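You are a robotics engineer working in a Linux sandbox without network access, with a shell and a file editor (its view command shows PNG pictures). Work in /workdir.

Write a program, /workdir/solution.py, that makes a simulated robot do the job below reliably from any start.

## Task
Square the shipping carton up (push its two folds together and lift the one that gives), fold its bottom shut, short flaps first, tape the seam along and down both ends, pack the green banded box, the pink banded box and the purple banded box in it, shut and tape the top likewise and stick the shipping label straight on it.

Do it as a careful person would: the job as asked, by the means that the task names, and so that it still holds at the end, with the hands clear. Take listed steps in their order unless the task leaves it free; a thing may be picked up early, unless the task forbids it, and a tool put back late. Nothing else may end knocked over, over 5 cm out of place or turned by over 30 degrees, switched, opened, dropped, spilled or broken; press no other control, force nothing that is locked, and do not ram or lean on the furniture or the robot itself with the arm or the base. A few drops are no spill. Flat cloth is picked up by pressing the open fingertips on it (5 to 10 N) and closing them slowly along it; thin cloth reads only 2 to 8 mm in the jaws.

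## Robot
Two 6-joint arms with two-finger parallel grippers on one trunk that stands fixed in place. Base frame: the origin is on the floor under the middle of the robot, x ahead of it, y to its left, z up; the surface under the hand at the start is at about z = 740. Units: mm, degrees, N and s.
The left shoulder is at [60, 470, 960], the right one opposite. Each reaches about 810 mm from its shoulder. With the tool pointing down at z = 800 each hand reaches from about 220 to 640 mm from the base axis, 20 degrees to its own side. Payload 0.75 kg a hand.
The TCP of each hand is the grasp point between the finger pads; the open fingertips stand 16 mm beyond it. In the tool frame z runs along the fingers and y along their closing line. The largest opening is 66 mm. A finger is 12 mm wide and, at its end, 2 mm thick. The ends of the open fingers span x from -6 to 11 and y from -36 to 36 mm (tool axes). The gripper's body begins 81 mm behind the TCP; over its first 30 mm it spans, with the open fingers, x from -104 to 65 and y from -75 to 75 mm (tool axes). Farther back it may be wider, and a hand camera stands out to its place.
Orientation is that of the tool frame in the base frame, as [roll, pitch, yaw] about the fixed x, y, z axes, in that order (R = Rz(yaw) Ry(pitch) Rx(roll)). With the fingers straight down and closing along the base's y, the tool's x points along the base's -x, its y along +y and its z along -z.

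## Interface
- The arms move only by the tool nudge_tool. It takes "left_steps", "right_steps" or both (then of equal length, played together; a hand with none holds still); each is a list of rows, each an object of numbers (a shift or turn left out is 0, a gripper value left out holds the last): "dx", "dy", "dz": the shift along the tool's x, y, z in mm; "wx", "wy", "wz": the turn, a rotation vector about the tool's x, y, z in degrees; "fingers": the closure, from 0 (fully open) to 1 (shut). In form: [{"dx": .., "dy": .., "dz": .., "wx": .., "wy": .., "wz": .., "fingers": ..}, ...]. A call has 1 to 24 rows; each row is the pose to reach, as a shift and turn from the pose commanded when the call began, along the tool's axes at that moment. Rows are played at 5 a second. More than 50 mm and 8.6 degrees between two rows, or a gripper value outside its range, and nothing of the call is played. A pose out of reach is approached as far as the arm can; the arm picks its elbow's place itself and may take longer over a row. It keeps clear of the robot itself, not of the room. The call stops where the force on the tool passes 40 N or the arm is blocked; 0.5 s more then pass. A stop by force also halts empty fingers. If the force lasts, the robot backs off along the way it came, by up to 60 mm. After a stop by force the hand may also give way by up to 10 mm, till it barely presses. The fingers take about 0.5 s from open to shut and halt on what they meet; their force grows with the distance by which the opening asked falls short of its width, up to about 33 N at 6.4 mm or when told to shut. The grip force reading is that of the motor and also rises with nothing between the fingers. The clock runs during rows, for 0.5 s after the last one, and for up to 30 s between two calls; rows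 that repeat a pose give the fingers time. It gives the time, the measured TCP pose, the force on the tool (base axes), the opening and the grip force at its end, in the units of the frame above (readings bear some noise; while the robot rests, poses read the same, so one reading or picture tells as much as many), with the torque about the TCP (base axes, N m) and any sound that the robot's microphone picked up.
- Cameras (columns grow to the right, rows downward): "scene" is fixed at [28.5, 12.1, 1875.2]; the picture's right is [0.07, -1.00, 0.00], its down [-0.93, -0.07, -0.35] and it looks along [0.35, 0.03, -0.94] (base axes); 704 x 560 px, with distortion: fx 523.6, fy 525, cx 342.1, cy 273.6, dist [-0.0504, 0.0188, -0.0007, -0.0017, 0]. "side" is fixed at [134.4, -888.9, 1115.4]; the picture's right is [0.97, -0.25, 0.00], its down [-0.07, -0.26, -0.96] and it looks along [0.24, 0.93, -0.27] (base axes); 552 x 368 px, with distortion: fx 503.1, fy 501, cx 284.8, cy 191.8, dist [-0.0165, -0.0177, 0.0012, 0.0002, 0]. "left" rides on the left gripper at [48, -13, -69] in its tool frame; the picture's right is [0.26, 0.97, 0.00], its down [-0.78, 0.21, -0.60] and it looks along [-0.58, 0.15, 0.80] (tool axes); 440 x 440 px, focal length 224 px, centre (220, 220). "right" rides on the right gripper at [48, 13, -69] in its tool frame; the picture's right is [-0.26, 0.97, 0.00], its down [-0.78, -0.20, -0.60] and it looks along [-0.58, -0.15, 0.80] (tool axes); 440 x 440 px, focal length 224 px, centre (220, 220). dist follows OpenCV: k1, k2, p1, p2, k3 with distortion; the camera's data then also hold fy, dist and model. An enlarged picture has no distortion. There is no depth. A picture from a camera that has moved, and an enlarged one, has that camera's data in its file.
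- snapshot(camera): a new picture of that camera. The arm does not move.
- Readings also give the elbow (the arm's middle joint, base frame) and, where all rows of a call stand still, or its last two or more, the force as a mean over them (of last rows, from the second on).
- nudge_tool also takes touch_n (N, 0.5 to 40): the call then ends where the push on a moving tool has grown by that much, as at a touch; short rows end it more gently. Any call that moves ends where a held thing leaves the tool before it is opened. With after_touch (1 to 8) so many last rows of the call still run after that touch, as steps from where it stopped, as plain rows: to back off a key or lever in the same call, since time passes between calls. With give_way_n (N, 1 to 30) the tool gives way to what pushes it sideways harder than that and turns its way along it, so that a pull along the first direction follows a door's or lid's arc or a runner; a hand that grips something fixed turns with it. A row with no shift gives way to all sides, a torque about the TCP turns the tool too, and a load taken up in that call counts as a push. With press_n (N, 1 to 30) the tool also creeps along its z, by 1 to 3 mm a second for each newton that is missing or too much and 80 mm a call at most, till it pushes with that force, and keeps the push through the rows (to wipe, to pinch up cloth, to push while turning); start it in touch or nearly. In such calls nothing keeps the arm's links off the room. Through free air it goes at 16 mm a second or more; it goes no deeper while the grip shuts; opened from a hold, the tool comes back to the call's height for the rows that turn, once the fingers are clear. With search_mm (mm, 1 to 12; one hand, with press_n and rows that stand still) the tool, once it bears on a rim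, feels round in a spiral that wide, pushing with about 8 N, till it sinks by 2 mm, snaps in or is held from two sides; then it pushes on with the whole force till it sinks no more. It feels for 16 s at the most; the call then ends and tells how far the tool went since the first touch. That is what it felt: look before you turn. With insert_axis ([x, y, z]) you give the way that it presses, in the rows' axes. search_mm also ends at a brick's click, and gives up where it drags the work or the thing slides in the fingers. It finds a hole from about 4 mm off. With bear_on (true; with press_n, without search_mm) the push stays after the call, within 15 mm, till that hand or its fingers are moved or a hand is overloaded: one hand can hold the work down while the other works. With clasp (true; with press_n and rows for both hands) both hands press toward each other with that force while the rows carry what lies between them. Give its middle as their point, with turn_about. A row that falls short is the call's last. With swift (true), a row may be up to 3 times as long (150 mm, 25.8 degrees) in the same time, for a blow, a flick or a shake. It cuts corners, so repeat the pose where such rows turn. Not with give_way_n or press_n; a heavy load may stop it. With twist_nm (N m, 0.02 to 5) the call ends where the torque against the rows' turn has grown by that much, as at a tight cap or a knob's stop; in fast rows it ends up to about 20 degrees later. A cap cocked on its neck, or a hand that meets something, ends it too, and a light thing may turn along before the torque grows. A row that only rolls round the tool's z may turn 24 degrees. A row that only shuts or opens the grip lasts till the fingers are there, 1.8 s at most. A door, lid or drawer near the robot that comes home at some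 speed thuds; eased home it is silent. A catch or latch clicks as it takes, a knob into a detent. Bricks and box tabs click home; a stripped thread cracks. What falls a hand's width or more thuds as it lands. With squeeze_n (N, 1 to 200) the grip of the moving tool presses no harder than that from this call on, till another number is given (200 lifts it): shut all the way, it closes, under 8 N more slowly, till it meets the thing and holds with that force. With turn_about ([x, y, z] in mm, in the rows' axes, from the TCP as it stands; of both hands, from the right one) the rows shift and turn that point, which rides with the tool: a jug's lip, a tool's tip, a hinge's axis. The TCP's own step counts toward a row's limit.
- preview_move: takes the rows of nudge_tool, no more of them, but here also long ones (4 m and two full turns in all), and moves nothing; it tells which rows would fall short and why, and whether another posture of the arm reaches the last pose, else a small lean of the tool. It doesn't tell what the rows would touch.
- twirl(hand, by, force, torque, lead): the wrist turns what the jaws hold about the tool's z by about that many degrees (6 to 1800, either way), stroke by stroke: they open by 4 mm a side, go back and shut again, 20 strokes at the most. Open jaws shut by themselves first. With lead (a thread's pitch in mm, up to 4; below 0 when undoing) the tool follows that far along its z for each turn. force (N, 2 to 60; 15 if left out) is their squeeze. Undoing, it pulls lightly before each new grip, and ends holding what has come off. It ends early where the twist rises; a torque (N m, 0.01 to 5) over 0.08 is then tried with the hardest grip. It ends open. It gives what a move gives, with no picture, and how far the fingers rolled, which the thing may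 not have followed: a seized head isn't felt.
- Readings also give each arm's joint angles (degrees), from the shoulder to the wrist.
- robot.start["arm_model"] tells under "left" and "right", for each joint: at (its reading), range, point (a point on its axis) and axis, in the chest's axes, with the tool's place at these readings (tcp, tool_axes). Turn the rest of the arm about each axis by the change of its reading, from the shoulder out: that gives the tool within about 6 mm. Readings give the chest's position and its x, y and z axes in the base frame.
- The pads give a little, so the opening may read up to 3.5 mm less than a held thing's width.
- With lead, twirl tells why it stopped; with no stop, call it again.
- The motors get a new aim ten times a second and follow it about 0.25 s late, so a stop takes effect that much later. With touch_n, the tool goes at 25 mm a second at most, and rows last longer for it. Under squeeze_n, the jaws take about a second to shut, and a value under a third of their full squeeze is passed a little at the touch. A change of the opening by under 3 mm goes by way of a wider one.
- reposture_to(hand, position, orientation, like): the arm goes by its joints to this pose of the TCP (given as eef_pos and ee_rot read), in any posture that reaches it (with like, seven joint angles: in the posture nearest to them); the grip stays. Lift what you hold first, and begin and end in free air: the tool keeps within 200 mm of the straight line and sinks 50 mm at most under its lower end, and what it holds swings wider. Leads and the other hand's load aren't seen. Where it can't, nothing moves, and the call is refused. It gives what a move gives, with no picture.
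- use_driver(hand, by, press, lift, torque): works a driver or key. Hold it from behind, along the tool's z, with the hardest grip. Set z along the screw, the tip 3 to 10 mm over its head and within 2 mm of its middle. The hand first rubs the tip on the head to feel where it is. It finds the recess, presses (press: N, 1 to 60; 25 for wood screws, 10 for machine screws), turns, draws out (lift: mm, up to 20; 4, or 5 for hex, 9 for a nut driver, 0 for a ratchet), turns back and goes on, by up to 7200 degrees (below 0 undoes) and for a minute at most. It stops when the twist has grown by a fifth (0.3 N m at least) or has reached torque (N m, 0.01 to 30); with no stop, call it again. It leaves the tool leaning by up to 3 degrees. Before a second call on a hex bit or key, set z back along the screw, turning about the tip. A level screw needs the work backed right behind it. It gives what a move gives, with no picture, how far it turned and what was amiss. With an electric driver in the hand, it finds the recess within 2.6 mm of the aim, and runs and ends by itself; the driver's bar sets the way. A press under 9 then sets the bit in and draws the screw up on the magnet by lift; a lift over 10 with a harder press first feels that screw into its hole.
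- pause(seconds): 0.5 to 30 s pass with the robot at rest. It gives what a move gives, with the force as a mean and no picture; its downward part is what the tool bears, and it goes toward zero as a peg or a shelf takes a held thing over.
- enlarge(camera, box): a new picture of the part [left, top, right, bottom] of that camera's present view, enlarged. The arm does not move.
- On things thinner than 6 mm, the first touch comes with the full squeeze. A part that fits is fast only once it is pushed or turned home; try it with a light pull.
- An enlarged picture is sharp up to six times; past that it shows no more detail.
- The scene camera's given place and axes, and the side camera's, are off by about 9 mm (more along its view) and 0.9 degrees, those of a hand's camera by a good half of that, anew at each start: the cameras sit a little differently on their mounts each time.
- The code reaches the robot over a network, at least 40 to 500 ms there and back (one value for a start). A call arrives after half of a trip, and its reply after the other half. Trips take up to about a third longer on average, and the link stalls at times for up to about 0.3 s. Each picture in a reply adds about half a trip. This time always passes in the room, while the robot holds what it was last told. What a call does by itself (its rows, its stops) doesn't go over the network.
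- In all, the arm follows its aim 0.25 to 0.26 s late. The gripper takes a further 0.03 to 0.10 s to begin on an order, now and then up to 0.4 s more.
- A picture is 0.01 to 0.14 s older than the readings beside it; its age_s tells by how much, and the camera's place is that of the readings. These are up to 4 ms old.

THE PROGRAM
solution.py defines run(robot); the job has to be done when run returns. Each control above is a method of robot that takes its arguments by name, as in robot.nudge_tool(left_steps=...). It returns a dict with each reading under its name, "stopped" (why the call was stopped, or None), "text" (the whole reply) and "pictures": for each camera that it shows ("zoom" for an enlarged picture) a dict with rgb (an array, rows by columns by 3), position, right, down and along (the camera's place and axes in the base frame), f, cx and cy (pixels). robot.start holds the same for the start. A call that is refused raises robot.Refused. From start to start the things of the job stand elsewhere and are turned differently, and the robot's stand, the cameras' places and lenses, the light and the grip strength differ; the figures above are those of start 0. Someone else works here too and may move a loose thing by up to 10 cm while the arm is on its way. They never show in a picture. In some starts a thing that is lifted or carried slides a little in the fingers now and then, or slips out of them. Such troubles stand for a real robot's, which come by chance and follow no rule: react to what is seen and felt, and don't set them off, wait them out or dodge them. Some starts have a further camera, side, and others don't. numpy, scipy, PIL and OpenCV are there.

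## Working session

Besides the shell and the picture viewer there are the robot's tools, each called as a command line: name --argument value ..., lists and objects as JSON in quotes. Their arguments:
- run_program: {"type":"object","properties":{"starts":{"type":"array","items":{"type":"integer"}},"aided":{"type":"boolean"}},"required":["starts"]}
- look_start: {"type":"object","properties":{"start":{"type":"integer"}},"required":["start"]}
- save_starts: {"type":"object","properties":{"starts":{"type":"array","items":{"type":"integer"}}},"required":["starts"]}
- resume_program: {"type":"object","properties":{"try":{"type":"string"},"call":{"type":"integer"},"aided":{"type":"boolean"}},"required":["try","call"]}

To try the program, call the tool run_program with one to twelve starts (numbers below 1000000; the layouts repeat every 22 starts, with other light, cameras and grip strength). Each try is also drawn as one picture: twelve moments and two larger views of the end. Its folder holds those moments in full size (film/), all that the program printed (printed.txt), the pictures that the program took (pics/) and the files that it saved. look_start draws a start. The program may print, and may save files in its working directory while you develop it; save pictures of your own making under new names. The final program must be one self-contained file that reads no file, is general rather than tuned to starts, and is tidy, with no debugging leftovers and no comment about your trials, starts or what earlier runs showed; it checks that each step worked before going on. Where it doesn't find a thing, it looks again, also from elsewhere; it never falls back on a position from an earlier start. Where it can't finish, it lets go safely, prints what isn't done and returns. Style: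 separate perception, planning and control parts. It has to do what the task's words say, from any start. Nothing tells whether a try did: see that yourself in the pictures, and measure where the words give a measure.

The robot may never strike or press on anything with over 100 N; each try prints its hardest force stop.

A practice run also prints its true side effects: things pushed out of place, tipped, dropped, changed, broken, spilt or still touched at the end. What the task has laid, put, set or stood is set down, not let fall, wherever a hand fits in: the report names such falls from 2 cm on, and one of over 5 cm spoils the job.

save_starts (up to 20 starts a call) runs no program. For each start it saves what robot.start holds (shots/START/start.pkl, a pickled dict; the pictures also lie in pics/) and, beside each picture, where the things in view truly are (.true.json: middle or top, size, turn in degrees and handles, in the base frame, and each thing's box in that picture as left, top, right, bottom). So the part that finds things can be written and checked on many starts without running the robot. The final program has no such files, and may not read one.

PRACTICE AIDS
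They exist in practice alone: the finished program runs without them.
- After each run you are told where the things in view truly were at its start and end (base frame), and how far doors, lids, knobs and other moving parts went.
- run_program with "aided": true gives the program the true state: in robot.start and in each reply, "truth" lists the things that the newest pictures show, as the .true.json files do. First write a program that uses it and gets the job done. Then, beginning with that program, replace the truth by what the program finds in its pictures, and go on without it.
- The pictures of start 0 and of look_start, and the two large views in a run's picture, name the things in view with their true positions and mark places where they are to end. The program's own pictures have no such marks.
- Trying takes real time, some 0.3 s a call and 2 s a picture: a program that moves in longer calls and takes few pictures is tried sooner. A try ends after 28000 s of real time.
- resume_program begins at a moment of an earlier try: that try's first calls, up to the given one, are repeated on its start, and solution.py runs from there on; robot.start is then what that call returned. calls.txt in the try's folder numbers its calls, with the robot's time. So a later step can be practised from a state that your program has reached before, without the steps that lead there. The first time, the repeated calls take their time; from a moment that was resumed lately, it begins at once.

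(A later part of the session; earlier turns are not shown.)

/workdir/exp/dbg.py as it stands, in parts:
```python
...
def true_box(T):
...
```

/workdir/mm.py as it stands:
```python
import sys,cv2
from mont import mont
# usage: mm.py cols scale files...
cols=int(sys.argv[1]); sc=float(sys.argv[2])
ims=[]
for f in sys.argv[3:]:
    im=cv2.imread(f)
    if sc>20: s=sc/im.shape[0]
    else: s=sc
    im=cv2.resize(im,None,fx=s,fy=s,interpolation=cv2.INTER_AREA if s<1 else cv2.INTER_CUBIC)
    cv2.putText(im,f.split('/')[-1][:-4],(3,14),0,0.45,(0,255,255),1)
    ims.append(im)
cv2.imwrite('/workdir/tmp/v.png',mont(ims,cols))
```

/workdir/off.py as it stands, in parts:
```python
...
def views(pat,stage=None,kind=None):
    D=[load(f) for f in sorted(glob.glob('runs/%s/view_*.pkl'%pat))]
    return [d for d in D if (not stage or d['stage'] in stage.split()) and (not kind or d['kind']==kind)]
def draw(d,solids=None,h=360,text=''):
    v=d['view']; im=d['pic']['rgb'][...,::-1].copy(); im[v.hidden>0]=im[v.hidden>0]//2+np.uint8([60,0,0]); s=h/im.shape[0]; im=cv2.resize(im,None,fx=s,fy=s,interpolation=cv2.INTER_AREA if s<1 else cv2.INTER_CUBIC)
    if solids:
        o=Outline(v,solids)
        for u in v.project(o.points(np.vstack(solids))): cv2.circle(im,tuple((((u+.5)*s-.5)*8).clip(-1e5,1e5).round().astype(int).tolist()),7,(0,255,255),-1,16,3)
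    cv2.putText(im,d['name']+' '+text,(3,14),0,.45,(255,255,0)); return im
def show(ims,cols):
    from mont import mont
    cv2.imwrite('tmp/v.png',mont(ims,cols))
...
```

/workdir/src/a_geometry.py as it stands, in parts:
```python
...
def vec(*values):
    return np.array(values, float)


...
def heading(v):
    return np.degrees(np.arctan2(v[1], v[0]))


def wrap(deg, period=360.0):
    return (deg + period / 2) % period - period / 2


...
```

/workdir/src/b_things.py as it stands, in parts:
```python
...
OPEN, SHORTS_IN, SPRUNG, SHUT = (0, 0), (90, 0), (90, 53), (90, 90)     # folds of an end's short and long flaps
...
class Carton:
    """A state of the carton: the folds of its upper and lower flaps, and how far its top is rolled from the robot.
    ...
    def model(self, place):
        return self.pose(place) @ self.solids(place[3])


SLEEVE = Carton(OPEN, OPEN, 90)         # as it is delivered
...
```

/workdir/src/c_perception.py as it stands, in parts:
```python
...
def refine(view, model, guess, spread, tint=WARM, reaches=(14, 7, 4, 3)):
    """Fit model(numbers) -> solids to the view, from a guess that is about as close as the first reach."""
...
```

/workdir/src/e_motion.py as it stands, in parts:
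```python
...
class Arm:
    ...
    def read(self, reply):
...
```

```bash
cd /workdir && sed -n '/==== stand/,$p' runs/055_start14/log.txt | cut -c1-200; ls runs/055_start14 runs/055_start14/film; cat pv.sh
```

```text
>> ==== stand #81 t170
>>     #82 true [378.3  -9.1 825.8] az 89.9 up [100   0   0] th 85 
>>     seen [384.1  -8.   89.9  85.5] 1.00 1.00
  #83 t172 l tip 364 162 961 err 1.0 -0.2 -0.5 r0.3 F -9 4 0 w59.2 q 21 24 94 56 88 -63
  #83 t172 r tip 364 -177 961 err 0.6 -3.3 -2.7 r0.7 F -10 -3 0 w59.4 q 18 23 96 57 91 -66
>>     #84 true [378.3  -9.1 825.8] az 89.9 up [100   0   0] th 85 
>>     seen [384.2  -8.   90.   85.5] 1.00 1.00
  #85 t174 l tip 364 138 851 err 2.0 -4.1 1.0 r0.1 F -9 4 3 w59.2 q 24 37 95 60 78 -74
  #85 t174 r tip 364 -155 851 err -1.8 2.7 0.3 r0.3 F -9 -5 3 w59.4 q 21 36 97 61 80 -77
  #86 t175 l tip 364 138 851 err 1.1 -0.2 -2.3 r0.4 F 10 -4 -5 w59.2 q 24 37 96 59 78 -75
  #86 t175 r tip 364 -155 851 err -0.9 2.6 0.2 r0.4 F -9 -2 4 w59.4 q 21 36 97 61 81 -77
  #87 t176 l tip 364 138 851 err -1.6 0.4 -2.2 r0.5 F 10 -4 -6 w59.2 q 24 37 96 60 78 -75
  #87 t176 r tip 364 -155 851 err -2.0 1.8 -0.7 r0.4 F 10 4 -4 w59.4 q 21 36 97 61 81 -78
  #88 t177 l tip 364 138 851 err -2.1 0.9 -3.1 r0.6 F 8 -4 -5 w59.2 q 24 37 97 60 78 -75
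  #88 t177 r tip 364 -155 851 err -1.9 1.6 -0.6 r0.4 F 9 4 -4 w59.4 q 21 36 97 61 81 -78
  #89 t180 l tip 364 116 851 err 2.8 1.2 1.0 r0.6 F -5 13 3 w59.2 q 26 38 94 61 77 -72
  #89 t180 r tip 364 -133 851 err 3.4 -1.5 -0.5 r1.0 F -6 -13 3 w59.4 q 23 38 95 62 79 -77
  #90 t185 l tip 404 136 941 err 1.7 2.6 -0.6 r0.9 F 9 4 -9 w59.2 q 25 17 130 120 60 -29
  #90 t185 r tip 403 -112 941 err 2.1 -3.7 -0.2 r1.2 F 9 -5 -7 w59.3 q 27 18 127 124 60 -30
  #91 t187 l tip 410 144 923 err 3.3 3.5 4.8 r1.3 F 10 6 -2 w58.7 q 27 12 131 121 45 -13
  #91 t187 r tip 410 -105 923 err 1.8 -4.8 0.6 r1.0 F 0 -11 -6 w59.3 q 31 15 126 126 43 -15
  #92 t189 l tip 410 144 906 err 0.9 4.6 -0.6 r0.8 F 3 2 3 w59.4 q 27 16 132 123 47 -18
  #92 t189 r tip 410 -105 906 err 1.5 -3.6 -1.4 r0.5 F 2 -2 3 w59.4 q 32 18 126 129 45 -17
  #93 t191 l tip 410 170 908 err -0.8 1.9 -0.7 r0.6 F 7 -4 -6 w59.3 q 23 14 134 119 49 -16
  #93 t191 r tip 410 -130 908 err -4.0 0.9 -0.6 r0.5 F 8 5 -7 w59.4 q 29 16 129 126 47 -17
  #94 t192 l tip 410 190 1038 err -2.1 1.4 -0.5 r0.3 F 1 -2 -6 w59.3 q 19 -7 127 90 45 22
  #94 t192 r tip 410 -150 1038 err -1.2 -1.0 -0.4 r0.5 F 0 -1 -7 w59.4 q 25 -3 123 96 41 20
  #95 t197 l tip 320 320 1080 err -3.3 0.1 0.6 r0.5 F 1 0 -5 w59.3 q 25 -25 110 8 77 -24
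  #95 t197 r tip 320 -320 1080 err 0.4 -4.3 2.4 r1.0 F 1 1 -7 w59.4 q 21 -25 110 11 78 -26
>> ==== fold_bottom_shorts #95 t197
>>     #96 true [395.7  20.  888.2] az 89.4 up [   0    0 -100] th 91 
>>     seen [403.   22.6  89.4  88.9] 1.00 0.78
  #97 t200 l tip 417 224 1011 err -0.2 -0.5 -2.1 r0.4 F -6 6 -3 w0.0 q 40 -2 103 -13 56 49
  #97 t200 r tip 413 -179 1011 err 1.9 0.2 0.7 r0.4 F -7 -7 -2 w0.0 q 44 3 97 -13 59 55
>>     #98 true [395.6  20.  888.1] az 89.4 up [   0    0 -100] th 91 
>>     seen [403.2  23.1  89.6  88.9] 1.00 0.76
  #99 t202 l tip 416 181 1011 err -1.6 0.6 -0.7 r0.4 F -6 8 -4 w0.0 q 45 3 97 -15 58 55
  #99 t202 r tip 414 -135 1011 err 1.1 1.2 -1.5 r0.6 F -7 -9 -4 w0.0 q 49 9 89 -15 62 59
  #100 t203 r tip 414 -135 1011 err -0.0 1.5 -1.4 r0.3 F 1 2 -4 w0.0 q 49 9 89 -14 62 59
  #101 t204 r tip 414 -135 1011 err -3.1 0.3 -2.5 r0.8 F 8 10 2 w0.0 q 49 9 89 -14 63 59
  #102 t205 r tip 414 -135 1011 err -0.6 2.7 0.3 r0.4 F 0 1 -5 w0.0 q 49 9 89 -14 62 58
  #103 t211 l tip 416 126 924 err 0.6 3.0 -5.3 r1.1 F 7 -14 3 w0.0 q 47 25 80 -8 70 52
  #103 t211 r tip 415 -80 924 err -3.4 2.0 -2.4 r0.7 F 10 17 4 w0.0 q 51 31 68 -7 77 55
  #105 t239 l tip 416 151 1020 err 0.2 -0.7 -9.3 r0.9 F 8 -10 2 w0.0 q 48 8 91 -16 61 58
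  #105 t239 r tip 414 -105 1020 err -2.4 2.2 -3.3 r0.1 F 8 11 3 w0.0 q 52 13 82 -15 66 61
  #106 t240 l tip 417 213 1024 err -0.1 1.3 -5.5 r0.8 F 8 -7 3 w0.0 q 41 -1 100 -13 59 50
  #106 t240 r tip 414 -167 1024 err 0.9 4.4 0.3 r0.2 F 8 9 4 w0.0 q 46 5 92 -12 63 55
  #107 t243 l tip 320 320 1080 err -0.6 -2.0 1.8 r1.0 F 6 -4 4 w0.0 q 25 -25 110 9 76 -23
  #107 t243 r tip 320 -320 1080 err -4.0 -2.7 -1.1 r0.3 F 7 3 4 w0.0 q 22 -25 111 11 78 -26
>> ==== fold_bottom_longs #107 t243
>>     #108 true [398.1  24.4 888.1] az 89.6 up [   0    0 -100] th 89 leB=96 riB=92
>>     seen [405.9  27.2  89.   90.1] 1.00 0.84
  #109 t247 l tip 528 215 1021 err 2.8 2.8 3.1 r0.9 F -16 2 -3 w0.0 q 9 35 59 54 93 -95
  #109 t247 r tip 284 -193 1020 err -0.7 0.1 0.5 r0.6 F 6 5 3 w0.0 q 48 -28 134 10 31 -10
>>     #110 true [398.1  24.5 888. ] az 89.6 up [   0    0 -100] th 89 leB=96 riB=92
>>     seen [406.1  27.1  89.1  90.2] 1.00 0.81
  #111 t250 l tip 525 65 1021 err -0.5 1.1 -1.4 r0.5 F -20 9 -3 w0.0 q 25 49 34 53 88 -76
  #111 t250 r tip 287 -3 1020 err 0.6 0.9 -0.9 r0.3 F -2 -9 -3 w0.0 q 67 4 102 -17 33 28
  #112 t255 l tip 426 66 964 err 16.3 16.7 -12.0 r2.6 F 7 1 2 w0.0 q 28 29 83 58 67 -97
  #112 t255 r tip 387 -5 963 err -10.2 5.2 -1.8 r1.2 F -2 1 12 w0.0 q 55 15 98 1 24 3
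  #114 t276 l tip 471 66 1028 err 0.7 3.2 -1.8 r0.3 F -14 6 -3 w0.0 q 27 33 63 55 78 -85
  #114 t276 r tip 344 -4 1026 err -0.0 1.6 -1.6 r0.5 F 1 1 -7 w0.0 q 60 8 95 -6 34 13
  #115 t278 l tip 473 216 1058 err 2.4 2.0 -7.8 r0.7 F 14 -3 0 w0.0 q 10 23 75 55 91 -96
  #115 t278 r tip 341 -174 1056 err -0.9 2.1 -0.1 r0.3 F 7 7 1 w0.0 q 41 -18 119 17 38 -20
  #116 t282 l tip 320 320 1080 err -1.4 0.0 4.8 r1.1 F 7 -2 6 w0.0 q 24 -25 110 8 77 -23
  #116 t282 r tip 320 -320 1080 err -0.3 -1.5 0.2 r0.8 F 1 1 -6 w0.0 q 22 -24 110 12 78 -27
>> ==== over #116 t282
>>     #117 true [372.6   8.6 888.1] az 123.4 up [   0    0 -100] th 88 baB=6 frB=53 leB=96 riB=92
>>     seen [432.9  14.1  87.2  88.8] 1.00 0.19
>>     #118 true [372.6   8.6 888.1] az 123.4 up [   0    0 -100] th 88 baB=6 frB=53 leB=96 riB=92
>>     seen [388.1  14.2 119.   89.3] 1.00 0.46
>> TROUBLE the carton is not to be seen as it should be
runs/055_start14:
calls.txt
ck_calibrate.txt
ck_fold_bottom_longs.txt
ck_fold_bottom_shorts.txt
ck_lay_out.txt
ck_square.txt
ck_stand.txt
ck_survey.txt
film
film.png
log.txt
pics
printed.txt
solution.py
view_002.pkl
view_003.pkl
view_005.pkl
view_007.pkl
view_009.pkl
view_011.pkl
view_014.pkl
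view_016.pkl
view_018.pkl
view_020.pkl
view_023.pkl
view_025.pkl
view_027.pkl
view_029.pkl
view_031.pkl
view_033.pkl
view_035.pkl
view_037.pkl
view_040.pkl
view_041.pkl
view_043.pkl
view_044.pkl
view_046.pkl
view_056.pkl
view_057.pkl
view_059.pkl
view_080.pkl
view_082.pkl
view_084.pkl
view_096.pkl
view_098.pkl
view_108.pkl
view_110.pkl
view_117.pkl
view_118.pkl

runs/055_start14/film:
00_0s.png
01_17s.png
02_35s.png
03_54s.png
04_74s.png
05_95s.png
06_106s.png
07_126s.png
08_161s.png
09_189s.png
10_235s.png
11_282s.png
#!/bin/bash
# pv.sh cols height 'sed range' [glob] : montage of the last run's pictures
cd /workdir; rm -f tmp/v.png; R=$(ls -d runs/* | tail -1)/pics; python3 mm.py $1 $2 $(ls $R/${4:-*zoom}.png | sed -n "$3")
```

```bash
cd /workdir && cat old/exp/s3.py | head -60; sed -n '/==== square/,/==== fold_bottom_shorts/p' runs/055_start11/log.txt | cut -c1-200 | tail -42
```

```text
def shift(r,m,S):
    K,th=truth_box(r); K=upright(K); x=K.R[:,0]; T=Pose([385,0,K.p[2]],rot_z(148))
    def c(K,P,out=0,lift=0):
        a=heading(K.R[:,0]); x=K.R[:,0]
        return (Stop(tip_at(K@vec(125+out,0,15+lift),aim(np.interp(a,[90,148],[-95,-73]),30)),1,push=-x*P),
                Stop(tip_at(K@vec(-125-out,0,15+lift),aim(np.interp(a,[90,148],[90,115]),30)),1,push=x*P))
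    m.move(left=m.left.goal.shifted(x*150+Z*20),right=m.right.goal.shifted(-x*210+Z*20))
    both(m,[c(K,0,50,70),c(K,0,22)]); m.settle(HANDS,2)
    both(m,[c(K,0),c(K,6)],step=5,free=False)
    both(m,[c(K.shifted(Z*10),6)]+[c(K.toward(T,t).shifted(Z*10),6) for t in (.25,.5,.75,1)]+[c(T.shifted(-Z*2),6),c(T.shifted(-Z*2),0)],step=10,turn=4,free=False)
    both(m,[c(T,0,25)],step=8); truth_box(r)
RO=vec(138,-52,775)
def gun_at(K,x,z,lean,y=0):
    xg=-(sin(lean)*X+cos(lean)*Z); R=np.c_[xg,np.cross(Y,xg),Y]
    return K@Pose(vec(x,y,z)-R@RO,R)
def fetch(r,m,S):
    K,th=truth_box(r); K=upright(K); S['K']=K
    r.zoom('scene',[411,-275,775],200); g=r.T['red tape gun']
    G=Pose([*g['centre'][:2],0],rot_z(g['yaw'])); H=Pose([-50,-17.5,771],aim(0,58,180)); g=G@H; S['H']=H; S['g']=g
    m.move(right=m.right.goal.shifted([20,-100,100]))
    m.move(right=[Stop(p,0.3) for p in m.sweep('right',g.shifted([0,0,170]))],turn=8)
    m.move(right=g.shifted([0,0,60]));m.settle(['right'])
    m.move(right=g,step=10); m.grip('right',1); log('>> w',m.right.width)
    m.right.load,m.right.load_at=2,H.inverse()@vec(-50,-17,775)
    N=vec(148,-52,746); up=lambda p,d,yaw=0: (G@Pose().turned(rot_z(yaw)@rot_y(p),N)).shifted(d)@H
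    m.move(right=[up(p,[-p*.8,0,0]) for p in range(10,61,10)],step=12,turn=4,free=False)
    m.right.load,m.right.load_at=4,H.inverse()@vec(20,-10,775)
    m.move(right=[up(68,[-80,10,40]),up(75,[-130,30,110],-35),up(85,[-130,50,170],-80),gun_at(K,-185,60,-10,110)@H],step=15,turn=5)
    hold=lambda z,P=0: Stop(K@tip_at([25,0,z],aim(180,55)),0,push=-Z*P)
    m.move(left=[m.left.goal.shifted(Z*170),hold(160)]); m.settle(['left'])
    m.move(left=[hold(100,3),hold(68,8)],step=8,free=False); truth_box(r)
def tape(r,m,S):
    K,th=truth_box(r); K=upright(K); H=S['H']; RT=H.inverse()@RO
    def P(x,z,l,f=(0,0)): return Stop(gun_at(K,x,z,l)@H,push=K.R@vec(f[0],0,f[1]),at=RT)
    def look(tag,rad=110):
        p=m.right.pose@RT; r.zoom('side',p,rad); g=r.T.get('red tape gun',{})
        log('>>',tag,'roller',K.inverse()@p,'gun',H@(m.right.pose.inverse()@vec(*g.get('centre',[0,0,0])))-[0,0,775],g.get('yaw'),g.get('tilt'),[v for k,v in r.T.items() if 'tape' in k and 'gun' not in k])
    m.move(right=[P(-165,30,-10),P(-160,11,-15)],step=15); m.settle(['right']); look('before')
    m.move(right=P(-136.5,11,-15,(4,0)),step=4,free=False); look('touch')
    m.move(right=P(-136.5,64,-15,(3,0)),step=5,free=False); look('up')
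    m.move(right=[P(-133,74,-12,(2,-1)),P(-123,79.3,-10,(0,-3)),P(-70,79.3,0,(0,-4))],step=5,free=False); look('top'); truth_box(r)
STAGES=[square,stand,shorts,creep,longs,shift,fetch,tape]
def tape2(r,m,S):
    K,th=truth_box(r); K=upright(K); H=S['H']; RT=H.inverse()@RO
    def P(x,z,l,f=(0,0)): return Stop(gun_at(K,x,z,l)@H,push=K.R@vec(f[0],0,f[1]),at=RT)
    def look(tag,rad=110,cam='side'):
        p=m.right.pose@RT; r.zoom(cam,p,rad); g=r.T.get('red tape gun',{})
        log('>>',tag,'roller',K.inverse()@p,'gun',H@(m.right.pose.inverse()@vec(*g.get('centre',[0,0,0])))-[0,0,775],g.get('yaw'),g.get('tilt'),[v for k,v in r.T.items() if 'tape' in k and 'gun' not in k])
    hold=lambda z,P=0: Stop(K@tip_at([30,-58,z],aim(115,40)),1,push=-Z*P)
    m.move(left=[m.left.goal.shifted(Z*40),hold(100)]); m.move(left=hold(69,8),step=6,free=False); truth_box(r)
    m.move(right=P(20,79.3,15,(0,-4)),step=6,free=False); look('mid')
    m.move(right=P(118,79.3,35,(0,-4)),step=6,turn=3,free=False); look('end',160)
    m.move(right=[P(123,79.3,45,(0,-3)),P(132,75,52,(-2,-2)),P(136.5,64,56,(-3,0))],step=4,turn=3,free=False); look('corner')
    m.move(right=P(136.5,11,56,(-3,0)),step=5,free=False); look('down'); truth_box(r)
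    for l in (48,42,36):
        m.move(right=P(136.5+max(0,49-l)*.4,11,l,(-3,0)),step=3,turn=2,free=False); look(l,70)
    m.move(right=P(175,11,45),step=5,free=False); look('off'); truth_box(r)
    m.move(right=[P(190,130,30)]); m.move(left=hold(140)); look('clear',250); r.zoom('scene',K.p,200); truth_box(r)
STAGES=[square,stand,shorts,creep,longs,shift,fetch,tape,tape2]
  #72 t138 r tip 378 -134 897 err 2.8 5.2 11.4 r1.7 F -7 -7 12 w0.1 q 36 14 104 34 46 -75
  #73 t144 l tip 378 40 921 err 6.5 8.2 -6.9 r1.4 F -1 7 -8 w0.0 q 42 21 99 49 39 -81
  #73 t144 r tip 378 -129 897 err 7.2 0.7 9.3 r1.6 F -4 -7 7 w0.1 q 35 15 103 34 47 -74
  #74 t145 l tip 378 35 927 err 10.3 11.3 -8.4 r1.9 F -8 15 -1 w0.0 q 42 21 98 47 39 -79
  #74 t145 r tip 378 -129 897 err 8.8 -1.5 8.9 r1.6 F -2 -10 7 w0.1 q 35 15 103 34 47 -74
  #76 t170 l tip 378 114 749 err 6.8 6.6 -1.0 r1.0 F -8 8 8 w0.0 q 33 37 113 85 33 -134
  #76 t170 r tip 378 -129 897 err 6.8 3.3 10.5 r1.7 F 0 -1 10 w0.1 q 36 15 103 34 46 -74
  #77 t171 l tip 378 134 769 err 0.6 1.5 -2.6 r0.5 F 7 -4 -8 w0.0 q 31 33 116 82 34 -132
  #77 t171 r tip 378 -149 897 err 6.0 -3.2 7.9 r1.4 F 9 4 4 w0.1 q 33 13 107 35 47 -78
>>     #78 true [390.5 -13.9 825.1] az 90.1 up [100   0   0] th 81 
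>>     seen [384.8 -34.7  90.1  94.1] 0.90 0.97
  #79 t174 l tip 378 144 949 err -1.6 0.3 -2.4 r0.1 F 1 -2 -6 w0.0 q 30 8 112 51 47 -92
  #79 t174 r tip 378 -159 937 err -1.2 -0.4 -0.8 r0.4 F 1 1 -7 w0.1 q 32 9 105 32 53 -74
>> ==== stand #79 t174
>>     #80 true [389.5 -14.4 825. ] az 89.6 up [100  -1   0] th 80 
>>     seen [383.6 -35.7  89.4  93.8] 0.88 0.98
  #81 t177 l tip 365 134 961 err 2.2 0.0 0.8 r0.2 F -10 4 0 w59.7 q 25 26 91 55 83 -63
  #81 t177 r tip 362 -205 961 err 1.4 -1.2 0.5 r0.3 F -8 -2 1 w59.5 q 15 22 97 55 90 -70
>>     #82 true [389.5 -14.4 825. ] az 89.6 up [100  -1   0] th 80 
>>     seen [383.7 -36.8  89.5  94.5] 1.00 0.98
  #83 t179 l tip 365 110 851 err 3.9 0.6 1.2 r0.4 F -8 5 3 w59.7 q 28 39 91 59 75 -74
  #83 t179 r tip 362 -183 851 err 0.6 1.1 1.6 r0.4 F -7 -3 4 w59.5 q 18 35 99 57 80 -81
  #84 t180 l tip 365 110 851 err 1.2 -0.2 -2.1 r0.5 F 5 -3 -4 w59.7 q 28 40 92 59 74 -74
  #84 t180 r tip 362 -183 851 err -2.6 0.6 -1.8 r0.6 F 9 2 -5 w59.5 q 18 35 100 58 80 -81
  #85 t181 l tip 365 110 851 err -2.7 0.4 -1.3 r0.7 F 8 -4 -6 w59.7 q 28 40 92 59 75 -74
  #85 t181 r tip 362 -183 851 err 0.1 1.4 -1.0 r0.3 F -2 0 -5 w59.5 q 18 35 100 58 79 -82
  #86 t182 l tip 365 110 851 err 0.6 -0.2 -1.3 r0.3 F 0 0 -5 w59.7 q 28 39 92 59 74 -74
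  #87 t184 l tip 365 88 851 err 3.7 -1.2 0.8 r1.1 F -8 13 5 w59.2 q 30 41 88 60 73 -71
  #87 t184 r tip 363 -161 851 err 0.7 3.2 0.3 r0.8 F -9 -11 3 w59.5 q 21 36 98 60 78 -80
  #88 t190 l tip 404 128 941 err -10.1 -9.0 -1.6 r1.6 F 9 -1 -8 w59.8 q 29 18 128 119 56 -32
  #88 t190 r tip 403 -120 941 err -11.6 6.5 -2.8 r1.7 F 9 1 -8 w59.5 q 28 18 127 122 57 -32
  #89 t192 l tip 410 144 923 err -10.5 -9.5 -1.8 r2.1 F 8 -2 -8 w59.3 q 30 13 130 118 43 -16
  #89 t192 r tip 410 -105 923 err -7.3 6.0 -0.1 r1.5 F 1 -3 -8 w59.6 q 34 16 125 124 40 -14
  #90 t194 l tip 410 144 906 err -3.6 -2.1 -1.1 r0.4 F 2 0 1 w59.5 q 29 16 131 121 44 -19
  #90 t194 r tip 410 -105 906 err -5.1 1.1 -2.5 r0.7 F 0 0 3 w59.1 q 33 19 125 127 42 -19
  #91 t195 l tip 410 170 908 err -1.4 0.3 -1.5 r0.5 F 8 -5 -6 w59.5 q 24 14 133 117 46 -18
  #91 t195 r tip 410 -130 908 err -4.8 0.3 -4.1 r0.7 F 6 5 -7 w59.1 q 29 17 128 124 44 -18
  #92 t197 l tip 410 190 1038 err -3.2 -0.4 0.8 r0.5 F 3 -2 -6 w59.5 q 20 -7 126 87 42 20
  #92 t197 r tip 410 -150 1038 err -0.6 -1.8 -3.4 r0.5 F 4 2 -3 w59.1 q 26 -2 122 93 38 20
  #93 t202 l tip 320 320 1080 err -3.9 -0.5 -1.9 r1.1 F 1 0 -4 w59.5 q 25 -25 111 7 74 -26
  #93 t202 r tip 320 -320 1080 err 0.8 -2.5 0.3 r0.6 F 2 1 -5 w59.1 q 23 -23 109 10 76 -28
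>> ==== fold_bottom_shorts #93 t202
```

```bash
cd /workdir && cat old/exp/s2.py; grep -n "longs" -A12 runs/030_start14/log.txt | head -40 | cut -c1-200
```

```text
def on_flap(K,out,f,s,R,P=0,side=0,gap=0,fingers=1):
    """tip on a flap's outer face. out: outward unit vector in K"""
    half,h=(121.75,60.7) if out[0] else (84.25,64.5)
    o=vec(*out,0); n=o*cos(f)+Z*sin(f); p=o*half+Z*h+s*(Z*cos(f)-o*sin(f))+n*(3.75+gap)+side*np.cross(Z,o)
    return Stop(K@tip_at(p,R),fingers,push=-K.R@n*P)
def shorts(r,m,S):
    K,th=truth_box(r); K=upright(K)
    def at(f,P=0,gap=0,s=None):
        s=s or np.interp(f,[30,60,135],[60,50,32]); R=aim(-90,np.interp(f,[30,100],[65,80]))
        return on_flap(K,(1,0),f,s,R,P,-12,gap),on_flap(K,(-1,0),f,s,R,P,12,gap)
    m.move(left=m.left.goal.shifted([0,50,60]),right=m.right.goal.shifted([0,-50,60]))
    both(m,[at(0,0,75),at(0,0,32)]); m.settle(HANDS,2)
    both(m,[at(f,2) for f in range(0,61,15)],step=8,free=False); truth_box(r)
    both(m,[at(f,3) for f in (75,90,105,120,135,151)],step=8,free=False); truth_box(r)
    r.pause(seconds=22); truth_box(r)
    both(m,[at(f,1,s=34) for f in (120,100)]+[at(70,s=50),at(25,0,30)],step=10,free=False); truth_box(r)
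def longs(r,m,S):
    K,th=truth_box(r); K=upright(K)
    def at(f,P=0,gap=0,s=62): return on_flap(K,(0,-1),f,s,aim(165,35),P,35,gap),on_flap(K,(0,1),f,s,aim(-35,45),P,-35,gap)
    l,rr=at(0,0,30); x=K.R[:,0]; y=K.R[:,1]
    both(m,[(Stop(Pose(l.pose.p+x*190+y*100,l.pose.R)),Stop(rr.pose.shifted(-x*210-y*100))),(Stop(l.pose.shifted(x*150)),Stop(rr.pose.shifted(-x*190))),(l,rr)]); m.settle(HANDS,2); truth_box(r)
    for fs in ((0,10,20),(30,45),(60,75,90)):
        both(m,[at(f,3) for f in fs],step=8,free=False); truth_box(r)
    r.pause(seconds=20); truth_box(r)
    both(m,[at(f,1) for f in (80,60)]+[at(45),at(45,0,30)],step=10,free=False); truth_box(r)
STAGES=[square,stand,shorts,longs]
def creep(r,m,S):
    K,th=truth_box(r); K=upright(K)
    def at(f,P=0,gap=0,s=None):
        s=s or np.interp(f,[60,135],[45,32]); R=aim(-90,np.interp(f,[30,100],[65,80]))
        return on_flap(K,(1,0),f,s,R,P,-12,gap),on_flap(K,(-1,0),f,s,R,P,12,gap)
    for top,n in ((135,2),(135,4),(150,1)):
        both(m,[at(f,3) for f in (60,90,105,120,top)],step=8,free=False)
        for k in range(n): r.pause(seconds=30)
        truth_box(r)
        both(m,[at(f,1,s=34) for f in (120,100)]+[at(70,s=45),at(45,0,10)],step=10,free=False); truth_box(r)
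    r.pause(seconds=30);truth_box(r)
1:>> ==== longs
2-#84 >> box [394.6  43.9 887.9] az 86.2 x_z 0.0 up [   0    0 -100] fit 0.6 th 89 baB=0 frB=-0 leB=88 riB=90 baT=1 frT=0 riT=-0
3-  #85 t403 l tip 523 199 1014 err 3.6 -1.5 1.3 r0.9 F -4 1 1 w0.0 q 11 38 56 54 94 -95
4-  #85 t403 r tip 268 -76 1014 err 0.6 -0.9 -0.9 r0.5 F -2 -8 -4 w0.0 q 67 -8 117 -24 31 36
5-  #86 t405 l tip 515 71 1014 err 0.3 0.3 -0.1 r0.3 F -18 9 -3 w0.0 q 24 48 37 54 89 -80
6-  #86 t405 r tip 279 87 1014 err -1.1 0.2 1.3 r0.5 F -3 -13 -4 w0.0 q 74 21 79 -24 43 39
7-#87 >> box [394.7  44.  888. ] az 86.2 x_z 0.0 up [   0    0 -100] fit 0.7 th 89 baB=0 frB=-0 leB=88 riB=90 baT=1 frT=0
8-  #88 t407 l tip 463 74 1012 err 5.0 6.4 -3.8 r0.4 F 23 -7 2 w0.0 q 26 34 64 55 80 -90
9-  #88 t407 r tip 330 83 1012 err -9.6 5.6 -0.1 r1.2 F -10 -12 1 w0.0 q 68 23 76 -17 41 29
10-#89 >> box [393.2  49.1 887.9] az 90.7 x_z -0.1 up [   0    0 -100] fit 0.6 th 88 baB=13 frB=11 leB=88 riB=90 baT=1 frT=0 riT=-0
11-  #90 t409 l tip 440 76 999 err 10.6 8.5 5.0 r1.7 F 19 -6 5 w0.0 q 26 29 73 56 76 -93
12-  #90 t409 r tip 354 82 999 err -23.4 12.7 3.0 r2.6 F -11 -7 4 w0.0 q 67 25 75 -15 38 25
13-#91 >> box [385.3  50.8 887.8] az 88.1 x_z -0.0 up [   0    0 -100] fit 0.5 th 91 baB=28 frB=28 leB=88 riB=90 baT=0 frT=2 riT=-0
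--
21:>> checkpoint longs 97
22->> ==== shift
23-#98 >> box [387.5  49.2 888.1] az 88.3 x_z 0.0 up [   0    0 -100] fit 0.6 th 92 baB=53 frB=53 leB=89 riB=90 baT=2 frT=1 riT=-0
24-  #99 t438 l tip 465 225 1040 err 1.4 1.7 -1.4 r0.4 F 15 -4 1 w0.0 q 9 23 76 54 93 -100
25-  #99 t438 r tip 327 -127 1040 err 1.3 1.8 6.1 r0.6 F 6 9 2 w0.0 q 52 -13 116 0 34 4
26-  #100 t440 l tip 392 196 903 err 0.8 2.4 3.2 r0.9 F 1 0 4 w0.0 q 14 18 118 73 63 -127
27-  #100 t440 r tip 383 -98 903 err 1.5 0.6 -2.5 r0.2 F -9 -4 2 w0.0 q 29 21 114 88 51 -123
28-  #101 t441 l tip 392 196 903 err -1.6 0.2 0.7 r0.5 F -9 2 2 w0.0 q 14 18 118 73 64 -126
29-  #101 t441 r tip 383 -98 903 err -1.3 0.1 -1.5 r0.4 F 8 5 -4 w0.0 q 29 21 114 87 51 -123
30-  #102 t444 l tip 391 174 903 err 1.6 1.2 -0.5 r0.7 F -1 10 2 w0.0 q 17 19 116 75 61 -125
31-  #102 t444 r tip 384 -76 903 err 1.2 -2.5 0.5 r0.8 F -10 -13 1 w0.0 q 32 22 111 88 49 -121
32-  #103 t449 l tip 279 66 901 err -1.0 1.9 -3.9 r0.7 F -3 0 4 w0.0 q 54 8 136 142 27 -153
33-  #103 t449 r tip 491 -66 901 err 2.8 -4.6 0.4 r1.3 F 0 -4 3 w0.0 q 23 53 54 63 84 -103
```

```bash
cd /workdir && cat tmp/t9.py; cat > tmp/t10.py <<'E'
exec(open('/workdir/off.py').read())
ims=[]
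for d in views('055_*','stand fold_bottom_shorts fold_bottom_longs','scene')[::2]:
    K,th=true_box(d['T']); lying=abs(K.R[2,2])<.5
    c=SLEEVE if lying else Carton(OPEN if d['stage']!='fold_bottom_longs' else SHORTS_IN,OPEN)
    g=vec(*K.p[:2],heading(K.R[:,0]),th if lying else 180-th); g[2]=90+wrap(g[2]-90,180)
    s=refine(d['view'],c.model,g,(20,20,8,8)); print(d['name'],d['view'].camera.p,g,s.numbers,'%.2f %.2f'%(s.in_sight,s.fitting))
    ims.append(draw(d,list(c.model(s.numbers)),420))
show(ims,3)
E
python3 tmp/t10.py
```

```text
exec(open('/workdir/off.py').read())
for d in views('054_*','square stand fold_bottom_shorts','scene'):
    K,th=true_box(d['T'])
    if th<30: continue
    st=abs(K.R[2,2])>.9; t=time.time(); tr=vec(*K.p[:2],heading(K.R[:,0]),180-th if st else th)
    s=locate_carton(d['view'],Carton(OPEN,OPEN) if st else SLEEVE,vec(tr[0]+8,tr[1]-10,tr[2]+3,88+20*st),21,8)
    print(d['name'],tr,s.numbers-tr,'%.2f %.2f %.1fs'%(s.in_sight,s.fitting,time.time()-t))
055_11#080 [ 291.4  -81.8 1896.5] [389.5 -14.4  89.6  80.4] [384.1 -15.7  89.5  80. ] 0.95 0.96
055_11#094 [ 291.4  -81.8 1896.5] [401.4  21.  112.7 114.7] [397.   18.7 112.5 115.5] 1.00 0.80
055_11#106 [ 291.4  -81.8 1896.5] [399.   18.3 111.7  92.4] [395.7  15.5 111.7  92.2] 1.00 0.86
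055_14#082 [ 154.7   60.6 1887. ] [378.3  -9.1  89.9  84.7] [384.2  -8.   89.9  85.5] 1.00 1.00
055_14#096 [ 154.7   60.6 1887. ] [395.7  20.   89.4  89.3] [403.   22.8  89.4  88.8] 1.00 0.78
055_14#108 [ 154.7   60.6 1887. ] [398.1  24.4  89.6  90.7] [405.9  27.2  89.   90.1] 1.00 0.84
055_2#082 [  70.5   72.4 1908.6] [369.1 -10.4  88.6  81.3] [378.2 -13.5  88.4  81.9] 1.00 1.00
055_2#096 [  70.5   72.4 1908.6] [384.8  19.7  91.   91.4] [396.   16.7  90.6  91.3] 1.00 0.74
055_2#108 [  70.5   72.4 1908.6] [388.3  18.5  90.6  91.5] [400.2  15.9  90.   91. ] 1.00 0.81
```

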